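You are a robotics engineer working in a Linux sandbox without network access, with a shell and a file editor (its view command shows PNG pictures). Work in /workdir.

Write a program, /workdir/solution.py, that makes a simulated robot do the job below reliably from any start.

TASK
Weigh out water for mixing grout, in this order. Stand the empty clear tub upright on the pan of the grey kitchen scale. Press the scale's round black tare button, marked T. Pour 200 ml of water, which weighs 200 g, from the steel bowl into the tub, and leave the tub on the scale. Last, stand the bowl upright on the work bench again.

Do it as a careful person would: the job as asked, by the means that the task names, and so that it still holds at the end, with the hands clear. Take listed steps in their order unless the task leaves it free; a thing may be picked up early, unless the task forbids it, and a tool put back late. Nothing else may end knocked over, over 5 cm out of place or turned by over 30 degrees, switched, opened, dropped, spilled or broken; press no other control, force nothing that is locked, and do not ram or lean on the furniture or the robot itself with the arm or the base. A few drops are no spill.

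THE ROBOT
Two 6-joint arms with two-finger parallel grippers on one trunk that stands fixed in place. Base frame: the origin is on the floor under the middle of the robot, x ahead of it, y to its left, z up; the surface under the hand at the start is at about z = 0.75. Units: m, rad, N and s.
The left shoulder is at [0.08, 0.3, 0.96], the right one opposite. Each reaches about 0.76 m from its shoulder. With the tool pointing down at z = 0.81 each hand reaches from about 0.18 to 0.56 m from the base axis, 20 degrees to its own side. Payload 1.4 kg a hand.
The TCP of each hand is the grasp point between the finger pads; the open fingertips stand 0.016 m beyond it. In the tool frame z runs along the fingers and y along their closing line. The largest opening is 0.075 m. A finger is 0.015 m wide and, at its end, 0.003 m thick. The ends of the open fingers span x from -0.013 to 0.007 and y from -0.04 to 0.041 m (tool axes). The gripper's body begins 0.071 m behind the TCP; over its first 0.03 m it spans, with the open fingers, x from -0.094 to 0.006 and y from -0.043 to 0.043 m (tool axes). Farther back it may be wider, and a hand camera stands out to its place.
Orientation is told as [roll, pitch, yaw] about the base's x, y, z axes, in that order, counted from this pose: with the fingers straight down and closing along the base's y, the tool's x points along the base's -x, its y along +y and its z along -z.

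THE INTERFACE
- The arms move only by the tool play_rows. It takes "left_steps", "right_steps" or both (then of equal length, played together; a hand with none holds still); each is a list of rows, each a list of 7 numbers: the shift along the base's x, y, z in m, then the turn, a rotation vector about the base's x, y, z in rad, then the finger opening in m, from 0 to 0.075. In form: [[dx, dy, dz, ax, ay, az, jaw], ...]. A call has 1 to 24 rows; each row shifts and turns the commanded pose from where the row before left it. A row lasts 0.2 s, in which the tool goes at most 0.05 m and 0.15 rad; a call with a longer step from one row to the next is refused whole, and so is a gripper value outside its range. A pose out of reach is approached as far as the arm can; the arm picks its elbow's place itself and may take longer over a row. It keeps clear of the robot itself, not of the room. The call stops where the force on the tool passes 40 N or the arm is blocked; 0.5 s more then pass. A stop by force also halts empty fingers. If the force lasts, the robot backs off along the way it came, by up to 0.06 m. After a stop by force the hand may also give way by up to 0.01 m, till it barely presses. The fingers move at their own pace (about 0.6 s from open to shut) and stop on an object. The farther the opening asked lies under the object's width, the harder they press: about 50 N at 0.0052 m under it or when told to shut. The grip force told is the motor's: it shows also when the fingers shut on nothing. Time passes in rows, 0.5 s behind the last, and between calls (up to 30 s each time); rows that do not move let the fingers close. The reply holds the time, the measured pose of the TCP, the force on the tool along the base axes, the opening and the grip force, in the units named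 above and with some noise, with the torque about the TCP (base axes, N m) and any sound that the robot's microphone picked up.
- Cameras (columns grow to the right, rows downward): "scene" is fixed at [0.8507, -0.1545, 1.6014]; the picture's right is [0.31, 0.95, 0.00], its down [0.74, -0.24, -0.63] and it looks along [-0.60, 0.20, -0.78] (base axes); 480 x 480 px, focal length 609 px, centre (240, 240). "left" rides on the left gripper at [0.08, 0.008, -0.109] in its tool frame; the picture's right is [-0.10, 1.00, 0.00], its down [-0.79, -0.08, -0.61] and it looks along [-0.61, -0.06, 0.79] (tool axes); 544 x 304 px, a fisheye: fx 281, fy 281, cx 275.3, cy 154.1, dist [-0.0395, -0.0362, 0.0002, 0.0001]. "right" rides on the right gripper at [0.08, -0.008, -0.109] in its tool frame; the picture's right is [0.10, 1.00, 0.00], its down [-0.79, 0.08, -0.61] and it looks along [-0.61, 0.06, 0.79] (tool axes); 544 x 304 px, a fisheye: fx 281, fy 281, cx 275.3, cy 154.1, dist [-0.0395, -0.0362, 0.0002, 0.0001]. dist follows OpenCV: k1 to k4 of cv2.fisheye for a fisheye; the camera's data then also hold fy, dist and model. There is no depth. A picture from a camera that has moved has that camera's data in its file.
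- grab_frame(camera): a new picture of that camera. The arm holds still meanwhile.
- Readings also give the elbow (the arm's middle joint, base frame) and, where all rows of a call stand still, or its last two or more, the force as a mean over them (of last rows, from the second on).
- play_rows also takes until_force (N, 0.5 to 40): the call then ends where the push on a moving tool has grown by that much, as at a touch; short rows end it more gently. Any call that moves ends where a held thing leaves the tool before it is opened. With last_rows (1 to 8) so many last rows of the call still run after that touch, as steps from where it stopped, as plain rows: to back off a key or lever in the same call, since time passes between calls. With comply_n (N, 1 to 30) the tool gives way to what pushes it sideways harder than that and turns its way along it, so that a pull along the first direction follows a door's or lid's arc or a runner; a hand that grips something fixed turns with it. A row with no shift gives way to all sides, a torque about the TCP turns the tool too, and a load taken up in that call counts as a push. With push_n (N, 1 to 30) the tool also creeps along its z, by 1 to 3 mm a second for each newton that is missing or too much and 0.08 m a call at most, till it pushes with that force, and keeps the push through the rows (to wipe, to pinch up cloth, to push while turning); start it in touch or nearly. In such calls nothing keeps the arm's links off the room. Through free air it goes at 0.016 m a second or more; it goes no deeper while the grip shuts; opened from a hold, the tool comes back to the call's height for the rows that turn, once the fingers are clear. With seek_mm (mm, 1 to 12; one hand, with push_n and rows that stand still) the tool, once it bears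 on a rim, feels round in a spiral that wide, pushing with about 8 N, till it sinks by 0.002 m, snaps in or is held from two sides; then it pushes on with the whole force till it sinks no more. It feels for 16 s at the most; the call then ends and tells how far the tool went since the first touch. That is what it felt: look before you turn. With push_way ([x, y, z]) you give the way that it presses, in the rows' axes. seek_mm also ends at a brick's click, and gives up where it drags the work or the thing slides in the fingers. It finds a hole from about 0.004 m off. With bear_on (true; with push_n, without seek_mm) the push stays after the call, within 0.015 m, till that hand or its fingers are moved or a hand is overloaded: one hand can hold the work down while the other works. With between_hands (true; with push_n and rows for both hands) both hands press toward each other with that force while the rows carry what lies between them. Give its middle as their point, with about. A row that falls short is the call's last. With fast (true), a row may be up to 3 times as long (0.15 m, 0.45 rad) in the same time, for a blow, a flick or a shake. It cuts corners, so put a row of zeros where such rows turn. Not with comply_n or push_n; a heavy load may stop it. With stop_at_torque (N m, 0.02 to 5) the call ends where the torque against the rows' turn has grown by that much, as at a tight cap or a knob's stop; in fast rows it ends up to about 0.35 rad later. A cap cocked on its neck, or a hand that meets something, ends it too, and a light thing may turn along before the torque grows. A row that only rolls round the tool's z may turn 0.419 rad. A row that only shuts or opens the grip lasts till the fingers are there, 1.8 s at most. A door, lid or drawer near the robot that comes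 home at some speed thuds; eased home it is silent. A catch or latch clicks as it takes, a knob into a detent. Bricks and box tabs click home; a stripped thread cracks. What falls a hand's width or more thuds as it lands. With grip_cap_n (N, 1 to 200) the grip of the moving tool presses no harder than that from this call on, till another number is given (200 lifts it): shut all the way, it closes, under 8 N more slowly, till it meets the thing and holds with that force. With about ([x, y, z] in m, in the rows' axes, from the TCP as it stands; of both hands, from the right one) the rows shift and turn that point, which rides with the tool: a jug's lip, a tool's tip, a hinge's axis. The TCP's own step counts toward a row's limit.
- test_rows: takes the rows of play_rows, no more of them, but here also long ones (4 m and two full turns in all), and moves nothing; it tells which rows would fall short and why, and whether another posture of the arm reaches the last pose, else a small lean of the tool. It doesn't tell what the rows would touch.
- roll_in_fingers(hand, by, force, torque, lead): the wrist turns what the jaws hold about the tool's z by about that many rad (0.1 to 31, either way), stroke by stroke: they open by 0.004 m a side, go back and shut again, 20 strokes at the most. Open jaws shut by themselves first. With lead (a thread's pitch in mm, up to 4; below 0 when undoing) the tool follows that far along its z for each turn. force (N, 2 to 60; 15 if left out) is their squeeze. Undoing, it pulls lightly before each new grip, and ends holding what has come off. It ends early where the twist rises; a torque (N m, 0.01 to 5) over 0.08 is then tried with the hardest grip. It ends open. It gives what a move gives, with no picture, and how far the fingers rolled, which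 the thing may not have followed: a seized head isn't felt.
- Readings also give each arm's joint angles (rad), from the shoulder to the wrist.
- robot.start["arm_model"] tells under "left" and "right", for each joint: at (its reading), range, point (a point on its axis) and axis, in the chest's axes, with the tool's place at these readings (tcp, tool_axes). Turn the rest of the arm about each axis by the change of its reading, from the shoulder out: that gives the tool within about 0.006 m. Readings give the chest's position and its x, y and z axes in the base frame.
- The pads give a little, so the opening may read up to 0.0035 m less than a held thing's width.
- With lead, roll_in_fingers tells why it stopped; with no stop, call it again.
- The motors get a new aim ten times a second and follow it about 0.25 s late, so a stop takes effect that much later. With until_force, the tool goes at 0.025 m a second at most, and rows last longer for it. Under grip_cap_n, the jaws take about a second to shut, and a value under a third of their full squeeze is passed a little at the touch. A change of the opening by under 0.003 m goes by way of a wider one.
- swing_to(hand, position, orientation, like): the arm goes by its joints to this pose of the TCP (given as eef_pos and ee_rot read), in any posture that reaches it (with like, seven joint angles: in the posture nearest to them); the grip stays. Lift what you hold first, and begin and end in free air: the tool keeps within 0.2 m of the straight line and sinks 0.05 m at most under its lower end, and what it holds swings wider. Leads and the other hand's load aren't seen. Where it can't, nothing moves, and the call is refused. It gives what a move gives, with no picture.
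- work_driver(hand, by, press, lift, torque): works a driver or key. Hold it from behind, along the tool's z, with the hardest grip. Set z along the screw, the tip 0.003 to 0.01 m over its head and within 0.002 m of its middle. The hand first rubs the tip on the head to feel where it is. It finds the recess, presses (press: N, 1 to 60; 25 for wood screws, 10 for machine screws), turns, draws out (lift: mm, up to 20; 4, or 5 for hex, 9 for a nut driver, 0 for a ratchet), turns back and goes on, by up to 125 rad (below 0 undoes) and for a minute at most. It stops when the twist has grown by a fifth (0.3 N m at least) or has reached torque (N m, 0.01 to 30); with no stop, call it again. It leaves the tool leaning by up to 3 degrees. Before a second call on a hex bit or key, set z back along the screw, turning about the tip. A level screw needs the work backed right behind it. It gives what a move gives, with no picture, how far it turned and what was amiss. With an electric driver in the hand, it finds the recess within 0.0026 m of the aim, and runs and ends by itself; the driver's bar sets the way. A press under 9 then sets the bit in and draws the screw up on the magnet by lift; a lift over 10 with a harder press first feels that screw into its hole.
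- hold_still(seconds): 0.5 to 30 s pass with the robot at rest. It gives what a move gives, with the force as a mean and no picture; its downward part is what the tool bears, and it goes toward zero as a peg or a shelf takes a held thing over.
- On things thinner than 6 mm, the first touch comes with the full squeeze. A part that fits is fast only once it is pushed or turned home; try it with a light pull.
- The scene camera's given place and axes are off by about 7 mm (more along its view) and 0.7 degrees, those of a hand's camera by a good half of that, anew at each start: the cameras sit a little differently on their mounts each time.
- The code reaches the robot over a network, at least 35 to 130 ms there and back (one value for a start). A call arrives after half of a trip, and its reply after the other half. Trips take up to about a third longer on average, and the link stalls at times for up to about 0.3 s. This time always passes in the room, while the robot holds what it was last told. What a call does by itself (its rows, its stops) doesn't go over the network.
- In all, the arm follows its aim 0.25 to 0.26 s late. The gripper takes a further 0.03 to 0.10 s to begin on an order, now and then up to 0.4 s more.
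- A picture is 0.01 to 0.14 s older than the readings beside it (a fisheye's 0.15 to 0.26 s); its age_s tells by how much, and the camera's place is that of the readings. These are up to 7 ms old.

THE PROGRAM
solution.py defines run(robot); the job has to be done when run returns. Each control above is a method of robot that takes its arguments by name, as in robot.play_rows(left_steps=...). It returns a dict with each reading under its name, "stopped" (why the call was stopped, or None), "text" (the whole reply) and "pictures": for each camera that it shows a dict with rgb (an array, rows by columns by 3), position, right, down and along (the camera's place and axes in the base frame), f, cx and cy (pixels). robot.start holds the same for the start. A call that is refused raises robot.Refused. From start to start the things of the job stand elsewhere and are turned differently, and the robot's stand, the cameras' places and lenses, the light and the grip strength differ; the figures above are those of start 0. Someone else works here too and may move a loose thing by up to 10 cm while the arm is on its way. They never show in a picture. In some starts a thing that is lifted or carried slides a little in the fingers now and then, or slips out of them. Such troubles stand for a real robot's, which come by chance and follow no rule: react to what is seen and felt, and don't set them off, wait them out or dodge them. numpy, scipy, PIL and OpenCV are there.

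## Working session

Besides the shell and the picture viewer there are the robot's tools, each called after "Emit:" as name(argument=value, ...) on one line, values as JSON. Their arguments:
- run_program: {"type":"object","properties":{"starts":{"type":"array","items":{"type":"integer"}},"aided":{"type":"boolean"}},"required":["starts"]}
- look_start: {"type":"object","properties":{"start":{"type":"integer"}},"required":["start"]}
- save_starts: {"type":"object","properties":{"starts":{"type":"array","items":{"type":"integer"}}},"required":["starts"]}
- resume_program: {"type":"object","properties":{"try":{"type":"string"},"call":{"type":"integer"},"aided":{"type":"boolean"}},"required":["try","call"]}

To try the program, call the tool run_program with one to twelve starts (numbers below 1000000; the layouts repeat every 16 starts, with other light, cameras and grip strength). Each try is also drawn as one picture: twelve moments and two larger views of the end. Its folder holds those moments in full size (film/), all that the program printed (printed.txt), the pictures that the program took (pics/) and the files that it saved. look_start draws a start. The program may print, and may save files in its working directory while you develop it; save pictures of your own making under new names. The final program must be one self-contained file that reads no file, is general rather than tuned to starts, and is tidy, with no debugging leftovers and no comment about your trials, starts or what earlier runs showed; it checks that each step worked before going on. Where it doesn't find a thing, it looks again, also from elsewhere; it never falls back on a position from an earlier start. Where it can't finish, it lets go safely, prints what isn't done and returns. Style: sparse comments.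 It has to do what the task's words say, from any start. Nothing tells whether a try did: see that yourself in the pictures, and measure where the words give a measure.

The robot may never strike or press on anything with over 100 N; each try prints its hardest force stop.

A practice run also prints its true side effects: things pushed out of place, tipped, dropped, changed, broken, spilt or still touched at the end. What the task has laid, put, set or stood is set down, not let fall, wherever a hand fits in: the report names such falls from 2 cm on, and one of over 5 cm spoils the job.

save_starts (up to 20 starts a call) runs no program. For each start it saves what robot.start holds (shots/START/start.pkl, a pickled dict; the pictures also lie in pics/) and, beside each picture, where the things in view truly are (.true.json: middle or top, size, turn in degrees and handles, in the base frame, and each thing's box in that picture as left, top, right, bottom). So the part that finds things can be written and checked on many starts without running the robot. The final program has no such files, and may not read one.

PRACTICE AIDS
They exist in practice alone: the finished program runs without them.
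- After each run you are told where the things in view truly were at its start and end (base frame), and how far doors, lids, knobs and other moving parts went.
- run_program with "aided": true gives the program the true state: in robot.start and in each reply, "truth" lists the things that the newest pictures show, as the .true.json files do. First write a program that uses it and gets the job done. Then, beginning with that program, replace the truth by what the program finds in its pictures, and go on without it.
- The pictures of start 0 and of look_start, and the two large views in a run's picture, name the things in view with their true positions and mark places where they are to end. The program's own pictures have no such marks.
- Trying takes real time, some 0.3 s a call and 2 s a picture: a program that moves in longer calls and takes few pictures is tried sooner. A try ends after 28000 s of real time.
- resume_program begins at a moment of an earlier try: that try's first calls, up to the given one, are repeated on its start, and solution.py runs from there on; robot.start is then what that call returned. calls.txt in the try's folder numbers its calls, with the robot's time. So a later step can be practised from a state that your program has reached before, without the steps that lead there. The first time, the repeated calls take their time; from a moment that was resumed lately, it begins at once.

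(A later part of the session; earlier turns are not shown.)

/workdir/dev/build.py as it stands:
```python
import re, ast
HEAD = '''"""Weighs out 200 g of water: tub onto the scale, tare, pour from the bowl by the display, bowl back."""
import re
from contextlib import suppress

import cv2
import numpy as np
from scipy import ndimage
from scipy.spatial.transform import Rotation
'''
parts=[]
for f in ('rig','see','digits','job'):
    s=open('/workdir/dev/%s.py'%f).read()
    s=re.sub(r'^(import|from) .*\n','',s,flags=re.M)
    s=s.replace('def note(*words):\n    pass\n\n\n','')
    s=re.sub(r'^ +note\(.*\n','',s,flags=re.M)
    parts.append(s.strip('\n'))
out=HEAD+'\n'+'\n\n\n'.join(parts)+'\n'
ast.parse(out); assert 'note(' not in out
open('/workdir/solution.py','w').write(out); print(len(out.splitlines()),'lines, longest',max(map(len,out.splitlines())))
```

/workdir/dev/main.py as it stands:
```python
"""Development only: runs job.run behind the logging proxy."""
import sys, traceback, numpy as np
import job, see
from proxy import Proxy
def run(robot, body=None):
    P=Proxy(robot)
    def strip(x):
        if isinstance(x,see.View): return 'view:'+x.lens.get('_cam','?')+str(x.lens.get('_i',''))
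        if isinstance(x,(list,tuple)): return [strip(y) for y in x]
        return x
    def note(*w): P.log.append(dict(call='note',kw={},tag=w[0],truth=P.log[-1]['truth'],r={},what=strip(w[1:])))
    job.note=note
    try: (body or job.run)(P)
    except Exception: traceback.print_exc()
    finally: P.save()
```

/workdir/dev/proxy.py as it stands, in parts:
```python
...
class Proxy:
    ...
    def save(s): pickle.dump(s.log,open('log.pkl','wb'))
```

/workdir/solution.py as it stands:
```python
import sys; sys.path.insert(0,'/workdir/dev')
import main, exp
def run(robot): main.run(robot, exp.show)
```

```bash
cd /workdir; python dev/build.py; cmp solution.py dev/old/solution_v4.py && cmp solution.py runs/058_start6000/solution.py && echo same; sed -n 178,500p solution.py; python -m pyflakes solution.py 2>&1 | head
```

```text
1030 lines, longest 120
same

BENCH = 0.75
SCALE_TOP = 0.018
DISPLAY = shift(-0.086, 0.0, SCALE_TOP)
BUTTON = shift(-0.086, -0.055, SCALE_TOP + 0.003)
PAN = shift(0.018, 0.0, SCALE_TOP)
TUB_HALF = (0.088, 0.081)
TUB_HEIGHT = 0.116
BOWL_RADIUS = 0.094
BOWL_HEIGHT = 0.09


def corners(half_x, half_y, radius, z, count):
    """Points round the corners of a level rectangle, anticlockwise."""
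    angles = (np.arange(count) + 0.5) * 2 * np.pi / count
    out = np.column_stack([np.cos(angles), np.sin(angles)])
    return np.column_stack([np.sign(out) * (half_x - radius, half_y - radius) + radius * out, np.full(count, z)])


def ring(half_x, half_y, radius, z, spacing):
    """Short strokes, evenly spaced along such a rectangle."""
    path = corners(half_x, half_y, radius, z, 128)
    path = np.vstack([path, path[:1]])
    run = np.r_[0, np.cumsum(np.linalg.norm(np.diff(path, axis=0), axis=1))]
    at = np.linspace(0, run[-1], round(run[-1] / spacing), endpoint=False)[:, None] + (0, 0.001)
    return np.dstack([np.interp(at, run, axis) for axis in path.T])


class Shape:
    """Strokes along a thing's edges. Each weighs three signs: lighter inside, redder inside, any edge."""

    def __init__(self, *parts):
        self.strokes = np.concatenate([strokes for strokes, _ in parts]).astype(np.float32)
        self.weights = np.concatenate([np.tile(w, (len(strokes), 1)) for strokes, w in parts]).astype(np.float32)

    def seen_from(self, eyes):
        return self.strokes, self.weights


class Tub(Shape):
    """A clear tub shows other edges on the side that faces the camera, and its walls' outline."""

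    def __init__(self, *parts, foot, top, wall):
        super().__init__(*[(strokes, near) for strokes, near, _ in parts])
        self.behind = Shape(*[(strokes, far) for strokes, _, far in parts]).weights
        self.foot, self.top, self.wall = foot.astype(np.float32), top.astype(np.float32), np.float32(wall)

    def seen_from(self, eyes):
        along = self.strokes[:, 1] - self.strokes[:, 0]
        outward = np.cross(along, np.float32([0, 0, 1])) * 1000 + np.float32([0, 0, -0.1])
        facing = eyes @ outward.T > (outward * self.strokes[:, 0]).sum(1)
        weights = np.where(facing[..., None], self.weights, self.behind)
        outward = np.cross(np.roll(self.foot, -1, 0) - self.foot, self.top - self.foot)
        facing = (eyes @ outward.T > (outward * self.foot).sum(1)).astype(int)
        change = facing - np.roll(facing, 1, 1)
        at = np.float32(np.linspace(0.05, 0.9, 11)[:, None] + (0, 0.01))[..., None]
        sides = [self.foot[i, None, None] + (self.top - self.foot)[i, None, None] * way
                 for i, way in ((change.argmin(1), at), (change.argmax(1), at[:, ::-1]))]
        walls = np.broadcast_to(facing.any(1)[:, None, None] * self.wall, (len(eyes), 2 * len(at), 3))
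        strokes = np.broadcast_to(self.strokes, (len(eyes), *self.strokes.shape))
        return np.concatenate([strokes, *sides], 1), np.concatenate([weights, walls], 1)


SCALE = Shape((ring(0.109, 0.0845, 0.018, SCALE_TOP, 0.01), (0.0, -0.6, 0.5)),
              (place(DISPLAY, ring(0.0115, 0.03, 0.001, 0.0, 0.005)), (0.5, -0.5, 0.0)),
              (place(BUTTON, ring(0.009, 0.009, 0.009, 0.0, 0.003)), (-1.0, 0.0, 0.0)))
BOWL = Shape((ring(*[BOWL_RADIUS] * 3, 0.089, 0.007), (0.15, -0.3, 0.8)),
             (ring(*[0.087] * 3, 0.088, 0.01), (-0.7, 0.0, 0.2)),
             (ring(*[0.04] * 3, 0.016, 0.01), (0.4, 0.0, 0.0)))
TUB = Tub((ring(*TUB_HALF, 0.03, 0.114, 0.012), (0.5, -0.4, 0.2), (0.2, -0.4, 0.3)),
          (ring(0.072, 0.065, 0.017, 0.114, 0.012), (-0.3, 0.3, 0.1), (-0.6, 0.3, 0.1)),
          (ring(0.065, 0.057, 0.014, 0.003, 0.01), (-1.0, -0.2, 0.2), (0.0, 0.0, 0.0)),
          (ring(0.055, 0.048, 0.008, 0.003, 0.012), (0.3, 0.0, 0.0), (0.2, 0.0, 0.1)),
          foot=corners(0.065, 0.057, 0.014, 0.005, 24), top=corners(0.074, 0.067, 0.018, 0.105, 24),
          wall=(-0.9, -0.2, 0.2))


class View:
    """A picture, with its edges kept as fields that outlines can be laid over."""

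    def __init__(self, picture, tool=None):
        self.lens = picture
        self.rgb = picture["rgb"].astype(np.float32)
        self.pose = np.eye(4)
        self.pose[:3] = np.column_stack([picture[k] for k in ("right", "down", "along", "position")])
        self.on_hand = tool is not None
        self.pivot = (tool if self.on_hand else self.pose)[:3, 3]
        self.lean = 0.05 if self.on_hand else 0.008
        self.squared, self.error = False, np.eye(4)
        self.fields = {}

    def project(self, points):
        """Pixels of points given in the camera's axes."""
        lens = self.lens
        x, y, z = points[..., 0], points[..., 1], points[..., 2]
        if "dist" in lens:
            radius = np.sqrt(x * x + y * y) + 1e-9
            angle = np.minimum(np.arctan2(radius, z), 1.25)
            a2 = angle * angle
            k1, k2, k3, k4 = map(float, lens["dist"])
            gain = angle * (1 + a2 * (k1 + a2 * (k2 + a2 * (k3 + a2 * k4)))) / radius
        else:
            gain = 1 / np.maximum(z, 1e-3)
        return (float(lens["cx"]) + float(lens["f"]) * x * gain,
                float(lens["cy"]) + float(lens.get("fy", lens["f"])) * y * gain)

    def sample(self, image, pose, points):
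        u, v = self.project(place(np.linalg.inv(self.pose) @ pose, points).astype(np.float32))
        return cv2.remap(image, u, v, cv2.INTER_CUBIC)

    def clear(self):
        """Where the picture shows the room, not the lens's border or the hand's own fingers."""
        if not self.on_hand:
            return np.ones(self.rgb.shape[:2], bool)
        grey = cv2.GaussianBlur(self.rgb.mean(2), (0, 0), 1.0)
        dark = grey < 1.45 * np.median(grey[-25:, 200:350])
        dark[:100] = False
        blobs, _ = ndimage.label(ndimage.binary_opening(dark))
        fingers = np.isin(blobs, blobs[-25:, 200:350]) & dark
        return ~ndimage.binary_dilation(fingers | (grey < 6), iterations=3)

    def field(self, blur):
        blur = 0.0 if blur < 0.6 else 1.5 ** round(np.log(blur) / np.log(1.5))
        if not self.fields:
            level, clear = np.log(self.rgb + 12), self.clear()
            slopes = []
            for channel, width in ((level.mean(2), 0.7), (level[..., 0] - level[..., 1], 1.3)):
                dy, dx = np.gradient(cv2.GaussianBlur(channel, (0, 0), width))
                power = dx * dx + dy * dy
                usual = 0.5 * (power + cv2.GaussianBlur(power, (0, 0), 2.0)) + 2 * np.median(power[clear]) + 1e-7
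                slopes.append((dx + 1j * dy) * clear / np.sqrt(usual))
            slopes.append(slopes[0] ** 2)
            self.fields[0.0] = np.array([np.dstack([s.real, s.imag]) for s in slopes], np.float32)
        if blur not in self.fields:
            self.fields[blur] = [cv2.GaussianBlur(f, (0, 0), blur) * np.float32(np.hypot(1, 0.5 * blur))
                                 for f in self.fields[0.0]]
        return self.fields[blur]

    def signs(self, strokes, local, blur):
        ends = strokes.reshape(*strokes.shape[:-3], -1, 3) @ local[:, :3, :3].transpose(0, 2, 1) + local[:, None, :3, 3]
        u, v = self.project(ends)
        inward = (v[:, 1::2] - v[:, ::2]) - 1j * (u[:, 1::2] - u[:, ::2])
        inward /= np.abs(inward) + 1e-9
        u, v = np.ascontiguousarray(u[:, ::2]), np.ascontiguousarray(v[:, ::2])
        pixels = blur * self.lens["f"] / np.linalg.norm(local[:, :3, 3].mean(0))
        found = [cv2.remap(f, u, v, cv2.INTER_LINEAR) for f in self.field(pixels)]
        return np.stack([f[..., 0] * way.real + f[..., 1] * way.imag
                         for f, way in zip(found, (inward, inward, inward * inward))], -1)

    def match(self, shape, poses, blur):
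        """How well the shape's edges lie on the picture's, for each of the poses."""
        values = []
        for first in range(0, len(poses), 1000):
            local = (np.linalg.inv(self.pose) @ poses[first:first + 1000]).astype(np.float32)
            strokes, weights = shape.seen_from(-np.einsum("nij,ni->nj", local[:, :3, :3], local[:, :3, 3]))
            values.append((self.signs(strokes, local, blur) * weights).sum((1, 2)))
        return np.concatenate(values)

    def nodded(self, turn):
        return shift(*self.pivot) @ turn @ shift(*-self.pivot)

    def level_with(self, pose, rotation):
        """Where a thing seen at that pose is, given its true rotation: the rest is the camera's error."""
        error = np.eye(4)
        error[:3, :3] = rotation[:3, :3] @ pose[:3, :3].T
        return self.nodded(error) @ pose

    def square(self, error, landmark):
        """Takes out the camera's error as it showed at the landmark."""
        self.pose, self.pivot = error @ self.pose, landmark[:3, 3]
        self.lean, self.squared, self.error = 0.015, True, error

    def follow(self, shape, pose):
        """Fits a thing anew near the pose at which the last picture showed it: (score, pose as seen)."""
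        give = (0.004, 0.004, 0.003, 0.01, 0.01, 0.015)

        def oddness(poses):
            moves = np.linalg.inv(pose) @ poses
            return ((np.c_[moves[:, :3, 3], Rotation.from_matrix(moves[:, :3, :3]).as_rotvec()] / give) ** 2).sum(1)

        return fit(shape, [self], pose, pose, np.multiply(give, 0.7), oddness, 100)

    def search(self, shape, guesses, floor, count=3, nods=(0.0,)):
        """Fits of a standing thing, best first, from the best guesses on a grid: (score, pose as seen)."""

        def oddness(poses):
            up, offset = poses[:, :3, 2], poses[:, :3, 3] - self.pivot
            height = self.pivot[2] + (up * offset).sum(1) - floor(poses)
            loose = 0.01 if self.on_hand and not self.squared else 0.006
            return (up[:, :2] ** 2).sum(1) / self.lean ** 2 + (height / loose) ** 2

        poses = guesses.reshape(-1, 4, 4).copy()
        poses[:, 2, 3] = floor(poses)
        poses = np.concatenate([self.nodded(spin(*nod * self.pose[:3, 0])) @ poses for nod in nods])
        value = self.match(shape, poses, 0.003).reshape(len(nods), *guesses.shape[:3])
        peaks = np.flatnonzero(value == ndimage.maximum_filter(value, (3, 5, 5, 5)))
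        lean = min(self.lean, 0.035)
        fits = [fit(shape, [self], guess, guess, (0.007, 0.007, 0.005, lean, lean, 0.07), oddness)
                for guess in poses[peaks[np.argsort(-value.ravel()[peaks])[:count]]]]
        return sorted(fits, key=lambda found: -found[0])


def offsets(steps):
    poses = np.tile(np.eye(4), (len(steps), 1, 1))
    poses[:, :3, :3] = Rotation.from_rotvec(steps[:, 3:]).as_matrix()
    poses[:, :3, 3] = steps[:, :3]
    return poses


def grid(centre, reach_x, reach_y, turns):
    xs, ys = (centre[k] + np.arange(-reach, reach + 0.004, 0.007) for k, reach in enumerate((reach_x, reach_y)))
    steps = np.stack(np.meshgrid(xs, ys, 0, 0, 0, turns, indexing="ij"), -1)
    return offsets(steps.reshape(-1, 6)).reshape(len(xs), len(ys), -1, 4, 4)


def fit(shape, views, guess, frame, spread, oddness, count=200):
    """Shifts and turns the guess in that frame till the shape lies best on the pictures: (score, pose)."""
    random = np.random.default_rng(0)
    inside = np.linalg.inv(frame) @ guess

    def worth(steps, blur):
        poses = frame @ offsets(steps) @ inside
        return sum(view.match(shape, poses, blur) for view in views) - 20 * np.log1p(oddness(poses) / 20), poses

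    mean, scatter = np.zeros(6), np.diag(np.square(spread))
    for blur in np.geomspace(min(0.6 * spread[0], 0.006), 0.0005, 18):
        tries = random.multivariate_normal(mean, scatter, count)
        best = tries[np.argsort(-worth(tries, blur)[0])[:20]]
        scatter = 0.4 * scatter + 0.6 * (best - mean).T @ (best - mean) / len(best)
        mean = best.mean(0)
    scores, poses = worth(mean[None], 0.0)
    return float(scores[0]), poses[0]


def fit_held(shape, views, expected, tool, give):
    """Like fit, for a thing that may have slid or turned in the fingers by about give (tool axes)."""
    back = np.linalg.inv(expected) @ tool

    def oddness(poses):
        slips = np.linalg.inv(tool) @ poses @ back
        return ((np.c_[slips[:, :3, 3], Rotation.from_matrix(slips[:, :3, :3]).as_rotvec()] / give) ** 2).sum(1)

    slips = [np.eye(4), spin(y=-0.25), spin(y=0.25)]
    slips += [shift(z=-0.02) @ spin(x=hinge) @ shift(z=0.035) for hinge in (-0.25, -0.5)]
    guesses = [tool @ slip @ np.linalg.inv(back) for slip in slips]
    return max((fit(shape, views, guess, tool, np.multiply(give, 0.7), oddness, 400) for guess in guesses),
               key=lambda found: found[0])


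def heading(pose):
    return np.arctan2(pose[1, 0], pose[0, 0])


def apart(a, b):
    return np.linalg.norm((a - b)[:2, 3])


def on_bench(poses):
    return np.full(len(poses), BENCH)


FONT = (
    " .+###+.   :##+    :+###+.  :####+.     :##. .+#####:  .+###+. :######+. :####+:  :####+.          ",
    " +#+.+#:  +###+   .##::+#: :##::+#:    :###. .##:...   +#+::+: .::::+##..##:.:#+..##:.+#:          ",
    ".#+. .#+..:.:#+   .+:  .#+..:.  :#+   .++##. .#+.     .#+.  ..      :#: :#+. .#+.:#+  .#+. .+++:++:",
    ":#+  .+#.   :#+        :#+      :#:   ++:+#. .##:::.  :#+....      .#+. .+#. :#+ :#+  .+#..+#+:+##:",
    ":#+  .+#.   :#+       .##:    :+#+.  :+:.+#. .######: :##+##+.     +#:   :####+. :#+. :##.:#+. .+#:",
    ":#+  .+#.   :#+      :##:    .+##+. .+:  +#. .++:.:#+.:##:.:#+.   .#+    :#++++: .+#++###.:#:   +#:",
    ":#+  .+#.   :#+     :##:       .:#+.+#:..+#:.     .+#::#+  .+#.   +#:   :#+. .+#. .:++:++.+#:   :#:",
    ".#+. .++.   :#+    :#+.    ...  .+#.+#######: .   .+#::#+  .+#.  .##.   +#:  .+#:     .++.+#+. .+#:",
    ".+#: :#+    :#+.  .##:. .  :#+. :#+..:..:+#+.:#+. :#+..+#. :#+.  :#+    :#+. .##..++..:#: :##:.:##:",
    " :##+#+. .:+###++::######+..+#####:      +#. .+##+##:  :##+##:   :#:    .+#++##: .+####+. .:##++##:",
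    "  :++:.  .:++++++..:::::+:. .:++:.       ::.  .:++:.    .:+:.    :+:     .:++:.   .:++:.   .::..+#:",
    "                                                                                           .:. .+#:",
    "                                                                                          .+#+:+#+ ",
    "                                                                                           .:+++:. ",
)
LEGIBLE = 0.87
INK = np.pad(np.float32([[" .:+#".index(dot) for dot in row] for row in FONT]), ((1, 1), (0, 0)))
GLYPHS = [cv2.resize(cell, (18, 32)) for cell in np.hsplit(INK, 11)]


def read_display(view, scale):
    """How clearly the display shows a number (1 at best), and that number."""
    readings = []
    for minus, count in ((0, 1), (0, 2), (0, 3), (11, 1), (11, 2), (11, 3)):
        width = minus + 18 * count + 29
        pitch = min(0.000667, 0.0517 / width)
        across, down = np.meshgrid(np.arange(-48, 49) * pitch, np.arange(-20, 20) * pitch)
        grey = view.sample(view.rgb, scale @ DISPLAY, np.dstack([-down, -across, 0 * down])).mean(2)
        paper = cv2.blur(cv2.morphologyEx(grey, cv2.MORPH_CLOSE, np.ones((11, 11))), (7, 7))
        ink = (1 - grey / np.maximum(paper, 1)) * (np.abs(across) < 0.0285) * (np.abs(down) < 0.0108)
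        ink = np.pad(ink, ((0, 0), (4, 4))).astype(np.float32)
        maps = np.array([cv2.matchTemplate(ink, glyph, cv2.TM_CCOEFF_NORMED) for glyph in GLYPHS])
        left = (97 - width) // 2
        cells = [left + minus + 18 * k for k in range(count)]
        unit = left + width - 19
        total = maps[10, :, unit:unit + 9] + sum(maps[:10, :, x:x + 9].max(0) for x in cells)
        dy, dx = np.unravel_index(total.argmax(), total.shape)
        line = np.zeros_like(ink)
        line[dy + 14:dy + 17, left + dx + 1:left + dx + max(minus - 1, 0)] = 4
        line[dy:dy + 32, unit + dx:unit + dx + 18] = GLYPHS[10]
        value, margin = 0, 1.0
        for x in cells:
            near = maps[:10, max(dy - 1, 0):dy + 2, max(x + dx - 1, 0):x + dx + 2].max((1, 2))
            second, digit = np.argsort(near)[-2:]
            line[dy:dy + 32, x + dx:x + dx + 18] = GLYPHS[digit]
            value, margin = 10 * value + int(digit), min(margin, near[digit] - near[second])
        likeness = cv2.matchTemplate(ink, line, cv2.TM_CCOEFF_NORMED)[0, 0]
        readings.append((float(likeness) - 3 * max(0.04 - float(margin), 0), -value if minus else value))
    return max(readings)


TARGET, LEAST, MOST = 200, 196, 210
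FULL_TILT = 0.66
SURE_SCALE, SURE_THING, SURE_HELD, SURE_RIM = 70, 55, 45, 48
ANY_TURN = np.arange(0, np.pi, np.pi / 20)
TUB_SLIP = (0.02, 0.008, 0.012, 0.08, 0.2, 0.07)
WRIST = np.array([-0.043, 0.0, -0.2])
WRIST_END = 1.33

# Tool poses, told from the scale or its button.
RIGHT_WATCH = shift(-0.13, -0.21, 0.28) @ spin(z=0.3) @ spin(y=-0.35) @ DOWN
python3.13: No module named pyflakes
```

Emit:
run_program(starts=[7004,7005,7006,7007,7008,7009,7010,7011,7012,7013,7014,7015])

```text
start 7004: the program ran to its end; ended at 185 s after 163 calls; force stops 0; side effects: none; picture: runs/060_start7004/film.png
truly, at the start (base frame, m): reject tub middle [0.338, 0.21, 0.808], turned -86.0 degrees; kitchen scale pan top [0.438, -0.07, 0.768], turned -90.0 degrees; kitchen scale tare button middle [0.334, -0.125, 0.769], slid to -0.0 (shut 0.0, open 0.002); water bowl middle [0.317, -0.377, 0.795], turned -91.0 degrees; work bench top [0.598, 0.137, 0.75], turned -90.0 degrees; sponge middle [0.565, -0.425, 0.766]; mosaic sample board middle [0.595, -0.255, 0.756], turned -90.0 degrees; kitchen scale middle [0.42, -0.07, 0.759], turned -90.0 degrees; red cover mould middle [0.668, 0.235, 0.754], turned -90.0 degrees; marble tile middle [0.637, 0.489, 0.756], turned 97.0 degrees; marble tile middle [0.631, 0.54, 0.756], turned 7.0 degrees; marble tile middle [0.688, 0.495, 0.756], turned 97.0 degrees; marble tile middle [0.625, 0.591, 0.756], turned -83.0 degrees; marble tile middle [0.681, 0.546, 0.756], turned 97.0 degrees; marble chip middle [0.74, -0.105, 0.752], turned -90.0 degrees; marble tile middle [0.739, 0.501, 0.756], turned 7.0 degrees
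truly, at the end (base frame, m): reject tub middle [0.435, -0.067, 0.826], turned -91.0 degrees; kitchen scale pan top [0.438, -0.07, 0.768], turned -90.0 degrees; kitchen scale tare button middle [0.334, -0.125, 0.769], slid to -0.0 (shut 0.0, open 0.002); water bowl middle [0.377, -0.315, 0.795], turned -96.0 degrees; work bench top [0.598, 0.137, 0.75], turned -90.0 degrees; kitchen scale middle [0.42, -0.07, 0.759], turned -90.0 degrees; sponge middle [0.565, -0.425, 0.766]; mosaic sample board middle [0.595, -0.255, 0.756], turned -90.0 degrees; red cover mould middle [0.668, 0.235, 0.754], turned -90.0 degrees
truly, parts that move: kitchen scale tare button slides from 0 (shut) to 2 (open) mm: -0 at the start, -0 to 0.9 on the way, -0 at the end
The scale shows 199 g.

start 7005: the program ran to its end; ended at 150 s after 135 calls; force stops 0; side effects: none; picture: runs/060_start7005/film.png
truly, at the start (base frame, m): reject tub middle [0.353, 0.166, 0.808], turned 106.0 degrees; kitchen scale pan top [0.438, -0.07, 0.768], turned -90.0 degrees; kitchen scale tare button middle [0.334, -0.125, 0.769], slid to -0.0 (shut 0.0, open 0.002); water bowl middle [0.336, -0.299, 0.795], turned -6.0 degrees; work bench top [0.598, 0.137, 0.75], turned -90.0 degrees; mosaic sample board middle [0.595, -0.255, 0.756], turned -90.0 degrees; sponge middle [0.565, -0.425, 0.766]; kitchen scale middle [0.42, -0.07, 0.759], turned -90.0 degrees; red cover mould middle [0.668, 0.235, 0.754], turned -90.0 degrees; marble tile middle [0.637, 0.489, 0.756], turned 97.0 degrees; marble tile middle [0.631, 0.54, 0.756], turned 7.0 degrees; marble tile middle [0.688, 0.495, 0.756], turned 97.0 degrees; marble tile middle [0.625, 0.591, 0.756], turned -83.0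 degrees; marble tile middle [0.681, 0.546, 0.756], turned 97.0 degrees; marble tile middle [0.739, 0.501, 0.756], turned 7.0 degrees; marble tile middle [0.675, 0.597, 0.756], turned 97.0 degrees
truly, at the end (base frame, m): reject tub middle [0.435, -0.065, 0.826], turned 89.0 degrees; kitchen scale pan top [0.438, -0.07, 0.768], turned -90.0 degrees; kitchen scale tare button middle [0.334, -0.125, 0.769], slid to -0.0 (shut 0.0, open 0.002); water bowl middle [0.335, -0.302, 0.795], turned -5.0 degrees; work bench top [0.598, 0.137, 0.75], turned -90.0 degrees; kitchen scale middle [0.42, -0.07, 0.759], turned -90.0 degrees; sponge middle [0.565, -0.425, 0.766]; mosaic sample board middle [0.595, -0.255, 0.756], turned -90.0 degrees; red cover mould middle [0.668, 0.235, 0.754], turned -90.0 degrees
truly, parts that move: kitchen scale tare button slides from 0 (shut) to 2 (open) mm: -0 at the start, -0 to 0.9 on the way, -0 at the end
The scale shows 200 g.

start 7006: the program ran to its end; ended at 178 s after 155 calls; force stops 0; side effects: none; picture: runs/060_start7006/film.png
truly, at the start (base frame, m): reject tub middle [0.414, 0.15, 0.808], turned -125.0 degrees; kitchen scale pan top [0.488, -0.07, 0.768], turned -90.0 degrees; kitchen scale tare button middle [0.384, -0.125, 0.769], slid to -0.0 (shut 0.0, open 0.002); water bowl middle [0.388, -0.332, 0.795], turned 81.0 degrees; work bench top [0.648, 0.137, 0.75], turned -90.0 degrees; kitchen scale middle [0.47, -0.07, 0.759], turned -90.0 degrees; sponge middle [0.615, -0.425, 0.766]; mosaic sample board middle [0.645, -0.255, 0.756], turned -90.0 degrees; red cover mould middle [0.718, 0.235, 0.754], turned -90.0 degrees; marble tile middle [0.687, 0.489, 0.756], turned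 97.0 degrees; marble tile middle [0.681, 0.54, 0.756], turned 7.0 degrees; marble chip middle [0.775, -0.285, 0.752], turned -20.0 degrees; marble tile middle [0.738, 0.495, 0.756], turned 97.0 degrees; marble tile middle [0.675, 0.591, 0.756], turned -83.0 degrees; marble tile middle [0.731, 0.546, 0.756], turned 97.0 degrees
truly, at the end (base frame, m): reject tub middle [0.485, -0.07, 0.826], turned -90.0 degrees; kitchen scale pan top [0.488, -0.07, 0.768], turned -90.0 degrees; kitchen scale tare button middle [0.384, -0.125, 0.769], slid to -0.0 (shut 0.0, open 0.002); water bowl middle [0.372, -0.315, 0.795], turned 76.0 degrees; work bench top [0.648, 0.137, 0.75], turned -90.0 degrees; kitchen scale middle [0.47, -0.07, 0.759], turned -90.0 degrees; sponge middle [0.615, -0.425, 0.766]; red cover mould middle [0.718, 0.235, 0.754], turned -90.0 degrees; mosaic sample board middle [0.645, -0.255, 0.756], turned -90.0 degrees
truly, parts that move: kitchen scale tare button slides from 0 (shut) to 2 (open) mm: -0 at the start, -0 to 1.1 on the way, -0 at the end
The scale shows 198 g.

start 7007: the program ran to its end; ended at 178 s after 153 calls; force stops 0; side effects: none; picture: runs/060_start7007/film.png
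truly, at the start (base frame, m): reject tub middle [0.352, 0.193, 0.808], turned -86.0 degrees; kitchen scale pan top [0.438, -0.02, 0.768], turned -90.0 degrees; kitchen scale tare button middle [0.334, -0.075, 0.769], slid to -0.0 (shut 0.0, open 0.002); water bowl middle [0.338, -0.282, 0.795], turned -106.0 degrees; work bench top [0.598, 0.187, 0.75], turned -90.0 degrees; sponge middle [0.565, -0.375, 0.766]; mosaic sample board middle [0.595, -0.205, 0.756], turned -90.0 degrees; marble chip middle [0.515, -0.1, 0.752], turned 120.0 degrees; red cover mould middle [0.668, 0.285, 0.754], turned -90.0 degrees; kitchen scale middle [0.42, -0.02, 0.759], turned -90.0 degrees; marble chip middle [0.725, -0.235, 0.752], turned -20.0 degrees; marble tile middle [0.637, 0.539, 0.756], turned 97.0 degrees; marble tile middle [0.631, 0.59, 0.756], turned 7.0 degrees; marble tile middle [0.688, 0.545, 0.756], turned 97.0 degrees; marble tile middle [0.625, 0.641, 0.756], turned -83.0 degrees; marble tile middle [0.681, 0.596, 0.756], turned 97.0 degrees
truly, at the end (base frame, m): reject tub middle [0.434, -0.021, 0.826], turned -91.0 degrees; kitchen scale pan top [0.438, -0.02, 0.768], turned -90.0 degrees; kitchen scale tare button middle [0.334, -0.075, 0.769], slid to -0.0 (shut 0.0, open 0.002); water bowl middle [0.368, -0.258, 0.795], turned -111.0 degrees; work bench top [0.598, 0.187, 0.75], turned -90.0 degrees; kitchen scale middle [0.42, -0.02, 0.759], turned -90.0 degrees; sponge middle [0.565, -0.375, 0.766]; mosaic sample board middle [0.595, -0.205, 0.756], turned -90.0 degrees; red cover mould middle [0.668, 0.285, 0.754], turned -90.0 degrees
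truly, parts that move: kitchen scale tare button slides from 0 (shut) to 2 (open) mm: -0 at the start, -0 to 1.2 on the way, -0 at the end
The scale shows 197 g.

start 7008: the program ran to its end; ended at 180 s after 150 calls; force stops 0; side effects: none; picture: runs/060_start7008/film.png
truly, at the start (base frame, m): reject tub middle [0.35, 0.26, 0.808], turned 41.0 degrees; kitchen scale pan top [0.438, -0.07, 0.768], turned -90.0 degrees; kitchen scale tare button middle [0.334, -0.125, 0.769], slid to -0.0 (shut 0.0, open 0.002); water bowl middle [0.333, -0.281, 0.795], turned 82.0 degrees; work bench top [0.598, 0.137, 0.75], turned -90.0 degrees; sponge middle [0.565, -0.425, 0.766]; mosaic sample board middle [0.595, -0.255, 0.756], turned -90.0 degrees; kitchen scale middle [0.42, -0.07, 0.759], turned -90.0 degrees; red cover mould middle [0.668, 0.235, 0.754], turned -90.0 degrees; marble tile middle [0.637, 0.489, 0.756], turned 97.0 degrees; marble tile middle [0.631, 0.54, 0.756], turned 7.0 degrees; marble tile middle [0.688, 0.495, 0.756], turned 97.0 degrees; marble tile middle [0.625, 0.591, 0.756], turned -83.0 degrees; marble tile middle [0.681, 0.546, 0.756], turned 97.0 degrees; marble tile middle [0.739, 0.501, 0.756], turned 7.0 degrees; marble tile middle [0.675, 0.597, 0.756], turned 97.0 degrees
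truly, at the end (base frame, m): reject tub middle [0.432, -0.067, 0.826], turned 91.0 degrees; kitchen scale pan top [0.438, -0.07, 0.768], turned -90.0 degrees; kitchen scale tare button middle [0.334, -0.125, 0.769], slid to -0.0 (shut 0.0, open 0.002); water bowl middle [0.389, -0.318, 0.795], turned 63.0 degrees; work bench top [0.598, 0.137, 0.75], turned -90.0 degrees; kitchen scale middle [0.42, -0.07, 0.759], turned -90.0 degrees; sponge middle [0.565, -0.425, 0.766]; mosaic sample board middle [0.595, -0.255, 0.756], turned -90.0 degrees; red cover mould middle [0.668, 0.235, 0.754], turned -90.0 degrees
truly, parts that move: kitchen scale tare button slides from 0 (shut) to 2 (open) mm: -0 at the start, -0 to 1.6 on the way, -0 at the end
The scale shows 199 g.

start 7009: the program ran to its end; ended at 185 s after 153 calls; force stops 0; side effects: none; picture: runs/060_start7009/film.png
truly, at the start (base frame, m): reject tub middle [0.35, 0.229, 0.808], turned -119.0 degrees; kitchen scale pan top [0.438, -0.02, 0.768], turned -90.0 degrees; kitchen scale tare button middle [0.334, -0.075, 0.769], slid to -0.0 (shut 0.0, open 0.002); water bowl middle [0.354, -0.302, 0.795], turned -131.0 degrees; work bench top [0.598, 0.187, 0.75], turned -90.0 degrees; sponge middle [0.565, -0.375, 0.766]; mosaic sample board middle [0.595, -0.205, 0.756], turned -90.0 degrees; marble chip middle [0.515, -0.1, 0.752], turned 120.0 degrees; red cover mould middle [0.668, 0.285, 0.754], turned -90.0 degrees; kitchen scale middle [0.42, -0.02, 0.759], turned -90.0 degrees; marble tile middle [0.637, 0.539, 0.756], turned 97.0 degrees; marble tile middle [0.631, 0.59, 0.756], turned 7.0 degrees; marble tile middle [0.688, 0.545, 0.756], turned 97.0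 degrees; marble tile middle [0.625, 0.641, 0.756], turned -83.0 degrees; marble tile middle [0.681, 0.596, 0.756], turned 97.0 degrees; marble tile middle [0.739, 0.551, 0.756], turned 7.0 degrees
truly, at the end (base frame, m): reject tub middle [0.434, -0.017, 0.826], turned -90.0 degrees; kitchen scale pan top [0.438, -0.02, 0.768], turned -90.0 degrees; kitchen scale tare button middle [0.334, -0.075, 0.769], slid to -0.0 (shut 0.0, open 0.002); water bowl middle [0.382, -0.273, 0.795], turned -138.0 degrees; work bench top [0.598, 0.187, 0.75], turned -90.0 degrees; kitchen scale middle [0.42, -0.02, 0.759], turned -90.0 degrees; sponge middle [0.565, -0.375, 0.766]; mosaic sample board middle [0.595, -0.205, 0.756], turned -90.0 degrees; red cover mould middle [0.668, 0.285, 0.754], turned -90.0 degrees
truly, parts that move: kitchen scale tare button slides from 0 (shut) to 2 (open) mm: -0 at the start, -0 to 0.8 on the way, -0 at the end
The scale shows 202 g.

start 7010: the program ran to its end; ended at 181 s after 154 calls; force stops 0; side effects: none; picture: runs/060_start7010/film.png
truly, at the start (base frame, m): reject tub middle [0.357, 0.291, 0.808], turned -129.0 degrees; kitchen scale pan top [0.438, -0.02, 0.768], turned -90.0 degrees; kitchen scale tare button middle [0.334, -0.075, 0.769], slid to -0.0 (shut 0.0, open 0.002); water bowl middle [0.385, -0.295, 0.795], turned 9.0 degrees; work bench top [0.598, 0.187, 0.75], turned -90.0 degrees; sponge middle [0.565, -0.375, 0.766]; mosaic sample board middle [0.595, -0.205, 0.756], turned -90.0 degrees; red cover mould middle [0.668, 0.285, 0.754], turned -90.0 degrees; kitchen scale middle [0.42, -0.02, 0.759], turned -90.0 degrees; marble chip middle [0.725, -0.235, 0.752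], turned -20.0 degrees; marble tile middle [0.637, 0.539, 0.756], turned 97.0 degrees; marble tile middle [0.631, 0.59, 0.756], turned 7.0 degrees; marble tile middle [0.688, 0.545, 0.756], turned 97.0 degrees; marble tile middle [0.625, 0.641, 0.756], turned -83.0 degrees; marble tile middle [0.681, 0.596, 0.756], turned 97.0 degrees; marble chip middle [0.74, -0.055, 0.752], turned -90.0 degrees
truly, at the end (base frame, m): reject tub middle [0.434, -0.018, 0.826], turned -91.0 degrees; kitchen scale pan top [0.438, -0.02, 0.768], turned -90.0 degrees; kitchen scale tare button middle [0.334, -0.075, 0.769], slid to -0.0 (shut 0.0, open 0.002); water bowl middle [0.387, -0.259, 0.795], turned 7.0 degrees; work bench top [0.598, 0.187, 0.75], turned -90.0 degrees; kitchen scale middle [0.42, -0.02, 0.759], turned -90.0 degrees; sponge middle [0.565, -0.375, 0.766]; mosaic sample board middle [0.595, -0.205, 0.756], turned -90.0 degrees; red cover mould middle [0.668, 0.285, 0.754], turned -90.0 degrees
truly, parts that move: kitchen scale tare button slides from 0 (shut) to 2 (open) mm: -0 at the start, -0 to 2 on the way, -0 at the end
The scale shows 200 g.

start 7011: the program ran to its end; ended at 179 s after 149 calls; force stops 0; side effects: none; picture: runs/060_start7011/film.png
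truly, at the start (base frame, m): reject tub middle [0.337, 0.205, 0.808], turned 121.0 degrees; kitchen scale pan top [0.438, -0.02, 0.768], turned -90.0 degrees; kitchen scale tare button middle [0.334, -0.075, 0.769], slid to -0.0 (shut 0.0, open 0.002); water bowl middle [0.357, -0.229, 0.795], turned 171.0 degrees; work bench top [0.598, 0.187, 0.75], turned -90.0 degrees; sponge middle [0.565, -0.375, 0.766]; mosaic sample board middle [0.595, -0.205, 0.756], turned -90.0 degrees; marble chip middle [0.515, -0.1, 0.752], turned 120.0 degrees; red cover mould middle [0.668, 0.285, 0.754], turned -90.0 degrees; kitchen scale middle [0.42, -0.02, 0.759], turned -90.0 degrees; marble tile middle [0.637, 0.539, 0.756], turned 97.0 degrees; marble tile middle [0.631, 0.59, 0.756], turned 7.0 degrees; marble tile middle [0.688, 0.545, 0.756], turned 97.0 degrees; marble tile middle [0.625, 0.641, 0.756], turned -83.0 degrees; marble tile middle [0.681, 0.596, 0.756], turned 97.0 degrees; marble tile middle [0.739, 0.551, 0.756], turned 7.0 degrees
truly, at the end (base frame, m): reject tub middle [0.437, -0.021, 0.826], turned 92.0 degrees; kitchen scale pan top [0.438, -0.02, 0.768], turned -90.0 degrees; kitchen scale tare button middle [0.334, -0.075, 0.769], slid to -0.0 (shut 0.0, open 0.002); water bowl middle [0.399, -0.259, 0.795], turned 146.0 degrees; work bench top [0.598, 0.187, 0.75], turned -90.0 degrees; kitchen scale middle [0.42, -0.02, 0.759], turned -90.0 degrees; sponge middle [0.565, -0.375, 0.766]; mosaic sample board middle [0.595, -0.205, 0.756], turned -90.0 degrees; red cover mould middle [0.668, 0.285, 0.754], turned -90.0 degrees
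truly, parts that move: kitchen scale tare button slides from 0 (shut) to 2 (open) mm: -0 at the start, -0 to 2 on the way, -0 at the end
The scale shows 197 g.

start 7012: the program ran to its end; ended at 186 s after 149 calls; force stops 0; side effects: none; picture: runs/060_start7012/film.png
truly, at the start (base frame, m): reject tub middle [0.455, 0.301, 0.808], turned 71.0 degrees; kitchen scale pan top [0.538, -0.02, 0.768], turned -90.0 degrees; kitchen scale tare button middle [0.434, -0.075, 0.769], slid to -0.0 (shut 0.0, open 0.002); water bowl middle [0.423, -0.332, 0.795], turned 175.0 degrees; work bench top [0.698, 0.187, 0.75], turned -90.0 degrees; sponge middle [0.665, -0.375, 0.766]; kitchen scale middle [0.52, -0.02, 0.759], turned -90.0 degrees; mosaic sample board middle [0.695, -0.205, 0.756], turned -90.0 degrees; red cover mould middle [0.768, 0.285, 0.754], turned -90.0 degrees; marble tile middle [0.737, 0.539, 0.756], turned 97.0 degrees
truly, at the end (base frame, m): reject tub middle [0.537, -0.021, 0.826], turned 89.0 degrees; kitchen scale pan top [0.538, -0.02, 0.768], turned -90.0 degrees; kitchen scale tare button middle [0.434, -0.075, 0.769], slid to -0.0 (shut 0.0, open 0.002); water bowl middle [0.416, -0.269, 0.795], turned 173.0 degrees; work bench top [0.698, 0.187, 0.75], turned -90.0 degrees; kitchen scale middle [0.52, -0.02, 0.759], turned -90.0 degrees; red cover mould middle [0.768, 0.285, 0.754], turned -90.0 degrees; sponge middle [0.665, -0.375, 0.766]; mosaic sample board middle [0.695, -0.205, 0.756], turned -90.0 degrees
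truly, parts that move: kitchen scale tare button slides from 0 (shut) to 2 (open) mm: -0 at the start, -0 to 1.9 on the way, -0 at the end
The scale shows 198 g.

start 7013: the program ran to its end; ended at 179 s after 149 calls; force stops 0; side effects: none; picture: runs/060_start7013/film.png
truly, at the start (base frame, m): reject tub middle [0.388, 0.177, 0.808], turned 55.0 degrees; kitchen scale pan top [0.488, -0.07, 0.768], turned -90.0 degrees; kitchen scale tare button middle [0.384, -0.125, 0.769], slid to -0.0 (shut 0.0, open 0.002); water bowl middle [0.441, -0.415, 0.795], turned -93.0 degrees; work bench top [0.648, 0.137, 0.75], turned -90.0 degrees; kitchen scale middle [0.47, -0.07, 0.759], turned -90.0 degrees; sponge middle [0.615, -0.425, 0.766]; mosaic sample board middle [0.645, -0.255, 0.756], turned -90.0 degrees; red cover mould middle [0.718, 0.235, 0.754], turned -90.0 degrees; marble tile middle [0.687, 0.489, 0.756], turned 97.0 degrees; marble tile middle [0.681, 0.54, 0.756], turned 7.0 degrees; marble chip middle [0.775, -0.285, 0.752], turned -20.0 degrees; marble tile middle [0.738, 0.495, 0.756], turned 97.0 degrees; marble tile middle [0.675, 0.591, 0.756], turned -83.0 degrees; marble tile middle [0.731, 0.546, 0.756], turned 97.0 degrees
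truly, at the end (base frame, m): reject tub middle [0.486, -0.07, 0.826], turned 91.0 degrees; kitchen scale pan top [0.488, -0.07, 0.768], turned -90.0 degrees; kitchen scale tare button middle [0.384, -0.125, 0.769], slid to -0.0 (shut 0.0, open 0.002); water bowl middle [0.379, -0.304, 0.795], turned -94.0 degrees; work bench top [0.648, 0.137, 0.75], turned -90.0 degrees; kitchen scale middle [0.47, -0.07, 0.759], turned -90.0 degrees; sponge middle [0.615, -0.425, 0.766]; mosaic sample board middle [0.645, -0.255, 0.756], turned -90.0 degrees; red cover mould middle [0.718, 0.235, 0.754], turned -90.0 degrees
truly, parts that move: kitchen scale tare button slides from 0 (shut) to 2 (open) mm: -0 at the start, -0 to 1.9 on the way, -0 at the end
The scale shows 201 g.

start 7014: the program ran to its end; ended at 164 s after 147 calls; force stops 0; side effects: none; picture: runs/060_start7014/film.png
truly, at the start (base frame, m): reject tub middle [0.399, 0.267, 0.808], turned -134.0 degrees; kitchen scale pan top [0.488, -0.07, 0.768], turned -90.0 degrees; kitchen scale tare button middle [0.384, -0.125, 0.769], slid to -0.0 (shut 0.0, open 0.002); water bowl middle [0.369, -0.323, 0.795], turned -88.0 degrees; work bench top [0.648, 0.137, 0.75], turned -90.0 degrees; kitchen scale middle [0.47, -0.07, 0.759], turned -90.0 degrees; sponge middle [0.615, -0.425, 0.766]; mosaic sample board middle [0.645, -0.255, 0.756], turned -90.0 degrees; red cover mould middle [0.718, 0.235, 0.754], turned -90.0 degrees; marble tile middle [0.687, 0.489, 0.756], turned 97.0 degrees; marble tile middle [0.681, 0.54, 0.756], turned 7.0 degrees; marble tile middle [0.738, 0.495, 0.756], turned 97.0 degrees; marble tile middle [0.675, 0.591, 0.756], turned -83.0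 degrees; marble tile middle [0.731, 0.546, 0.756], turned 97.0 degrees
truly, at the end (base frame, m): reject tub middle [0.485, -0.066, 0.826], turned 178.0 degrees; kitchen scale pan top [0.488, -0.07, 0.768], turned -90.0 degrees; kitchen scale tare button middle [0.384, -0.125, 0.769], slid to -0.0 (shut 0.0, open 0.002); water bowl middle [0.374, -0.322, 0.795], turned -88.0 degrees; work bench top [0.648, 0.137, 0.75], turned -90.0 degrees; kitchen scale middle [0.47, -0.07, 0.759], turned -90.0 degrees; sponge middle [0.615, -0.425, 0.766]; mosaic sample board middle [0.645, -0.255, 0.756], turned -90.0 degrees; red cover mould middle [0.718, 0.235, 0.754], turned -90.0 degrees
truly, parts that move: kitchen scale tare button slides from 0 (shut) to 2 (open) mm: -0 at the start, -0 to 2 on the way, -0 at the end
The scale shows 198 g.

start 7015: the program ran to its end; ended at 178 s after 149 calls; force stops 0; side effects: none; picture: runs/060_start7015/film.png
truly, at the start (base frame, m): reject tub middle [0.396, 0.247, 0.808], turned 101.0 degrees; kitchen scale pan top [0.488, -0.07, 0.768], turned -90.0 degrees; kitchen scale tare button middle [0.384, -0.125, 0.769], slid to -0.0 (shut 0.0, open 0.002); water bowl middle [0.391, -0.335, 0.795], turned 73.0 degrees; work bench top [0.648, 0.137, 0.75], turned -90.0 degrees; kitchen scale middle [0.47, -0.07, 0.759], turned -90.0 degrees; sponge middle [0.615, -0.425, 0.766]; mosaic sample board middle [0.645, -0.255, 0.756], turned -90.0 degrees; red cover mould middle [0.718, 0.235, 0.754], turned -90.0 degrees; marble tile middle [0.687, 0.489, 0.756], turned 97.0 degrees; marble tile middle [0.681, 0.54, 0.756], turned 7.0 degrees; marble tile middle [0.738, 0.495, 0.756], turned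 97.0 degrees; marble tile middle [0.675, 0.591, 0.756], turned -83.0 degrees; marble tile middle [0.731, 0.546, 0.756], turned 97.0 degrees
truly, at the end (base frame, m): reject tub middle [0.486, -0.065, 0.826], turned 91.0 degrees; kitchen scale pan top [0.488, -0.07, 0.768], turned -90.0 degrees; kitchen scale tare button middle [0.384, -0.125, 0.769], slid to -0.0 (shut 0.0, open 0.002); water bowl middle [0.378, -0.315, 0.795], turned 64.0 degrees; work bench top [0.648, 0.137, 0.75], turned -90.0 degrees; kitchen scale middle [0.47, -0.07, 0.759], turned -90.0 degrees; red cover mould middle [0.718, 0.235, 0.754], turned -90.0 degrees; sponge middle [0.615, -0.425, 0.766]; mosaic sample board middle [0.645, -0.255, 0.756], turned -90.0 degrees
truly, parts that move: kitchen scale tare button slides from 0 (shut) to 2 (open) mm: -0 at the start, -0 to 0.8 on the way, -0 at the end
The scale shows 199 g.
```

```bash
cd /workdir; python dev/sheet.py /tmp/x060.png 060; grep -c swing_to runs/060*/calls.txt; cmp solution.py runs/060_start7004/solution.py && echo same
python - <<'E'
import glob
from PIL import Image, ImageDraw
ds=sorted(glob.glob('/workdir/runs/058*'))+sorted(glob.glob('/workdir/runs/060*'))
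W=Image.new('RGB',(6*260,4*260))
for i,d in enumerate(ds):
    im=Image.open(sorted(glob.glob(d+'/film/*.png'))[-1]).convert('RGB')
    if i==0: print(im.size)
    im=im.resize((260,260)); ImageDraw.Draw(im).text((4,4),d[-4:],fill=(255,255,0))
    W.paste(im,(i%6*260,i//6*260))
W.save('/tmp/ends.png')
E
for d in runs/058* runs/060*; do echo $d $(grep -c test_rows $d/calls.txt) $(grep -c hold_still $d/calls.txt); done
```

```text
runs/060_start7004/calls.txt:0
runs/060_start7005/calls.txt:0
runs/060_start7006/calls.txt:0
runs/060_start7007/calls.txt:0
runs/060_start7008/calls.txt:0
runs/060_start7009/calls.txt:0
runs/060_start7010/calls.txt:0
runs/060_start7011/calls.txt:0
runs/060_start7012/calls.txt:2
runs/060_start7013/calls.txt:0
runs/060_start7014/calls.txt:0
runs/060_start7015/calls.txt:0
same
(640, 400)
runs/058_start6000 4 2
runs/058_start6001 7 2
runs/058_start6002 4 2
runs/058_start6003 4 2
runs/058_start6004 7 2
runs/058_start6005 4 2
runs/058_start6006 3 2
runs/058_start6007 4 2
runs/058_start6008 3 2
runs/058_start6009 4 2
runs/058_start6010 4 2
runs/058_start6011 4 2
runs/060_start7004 6 2
runs/060_start7005 3 2
runs/060_start7006 4 2
runs/060_start7007 4 2
runs/060_start7008 4 2
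runs/060_start7009 4 2
runs/060_start7010 5 2
runs/060_start7011 4 2
runs/060_start7012 4 2
runs/060_start7013 4 2
runs/060_start7014 8 2
runs/060_start7015 4 2
```

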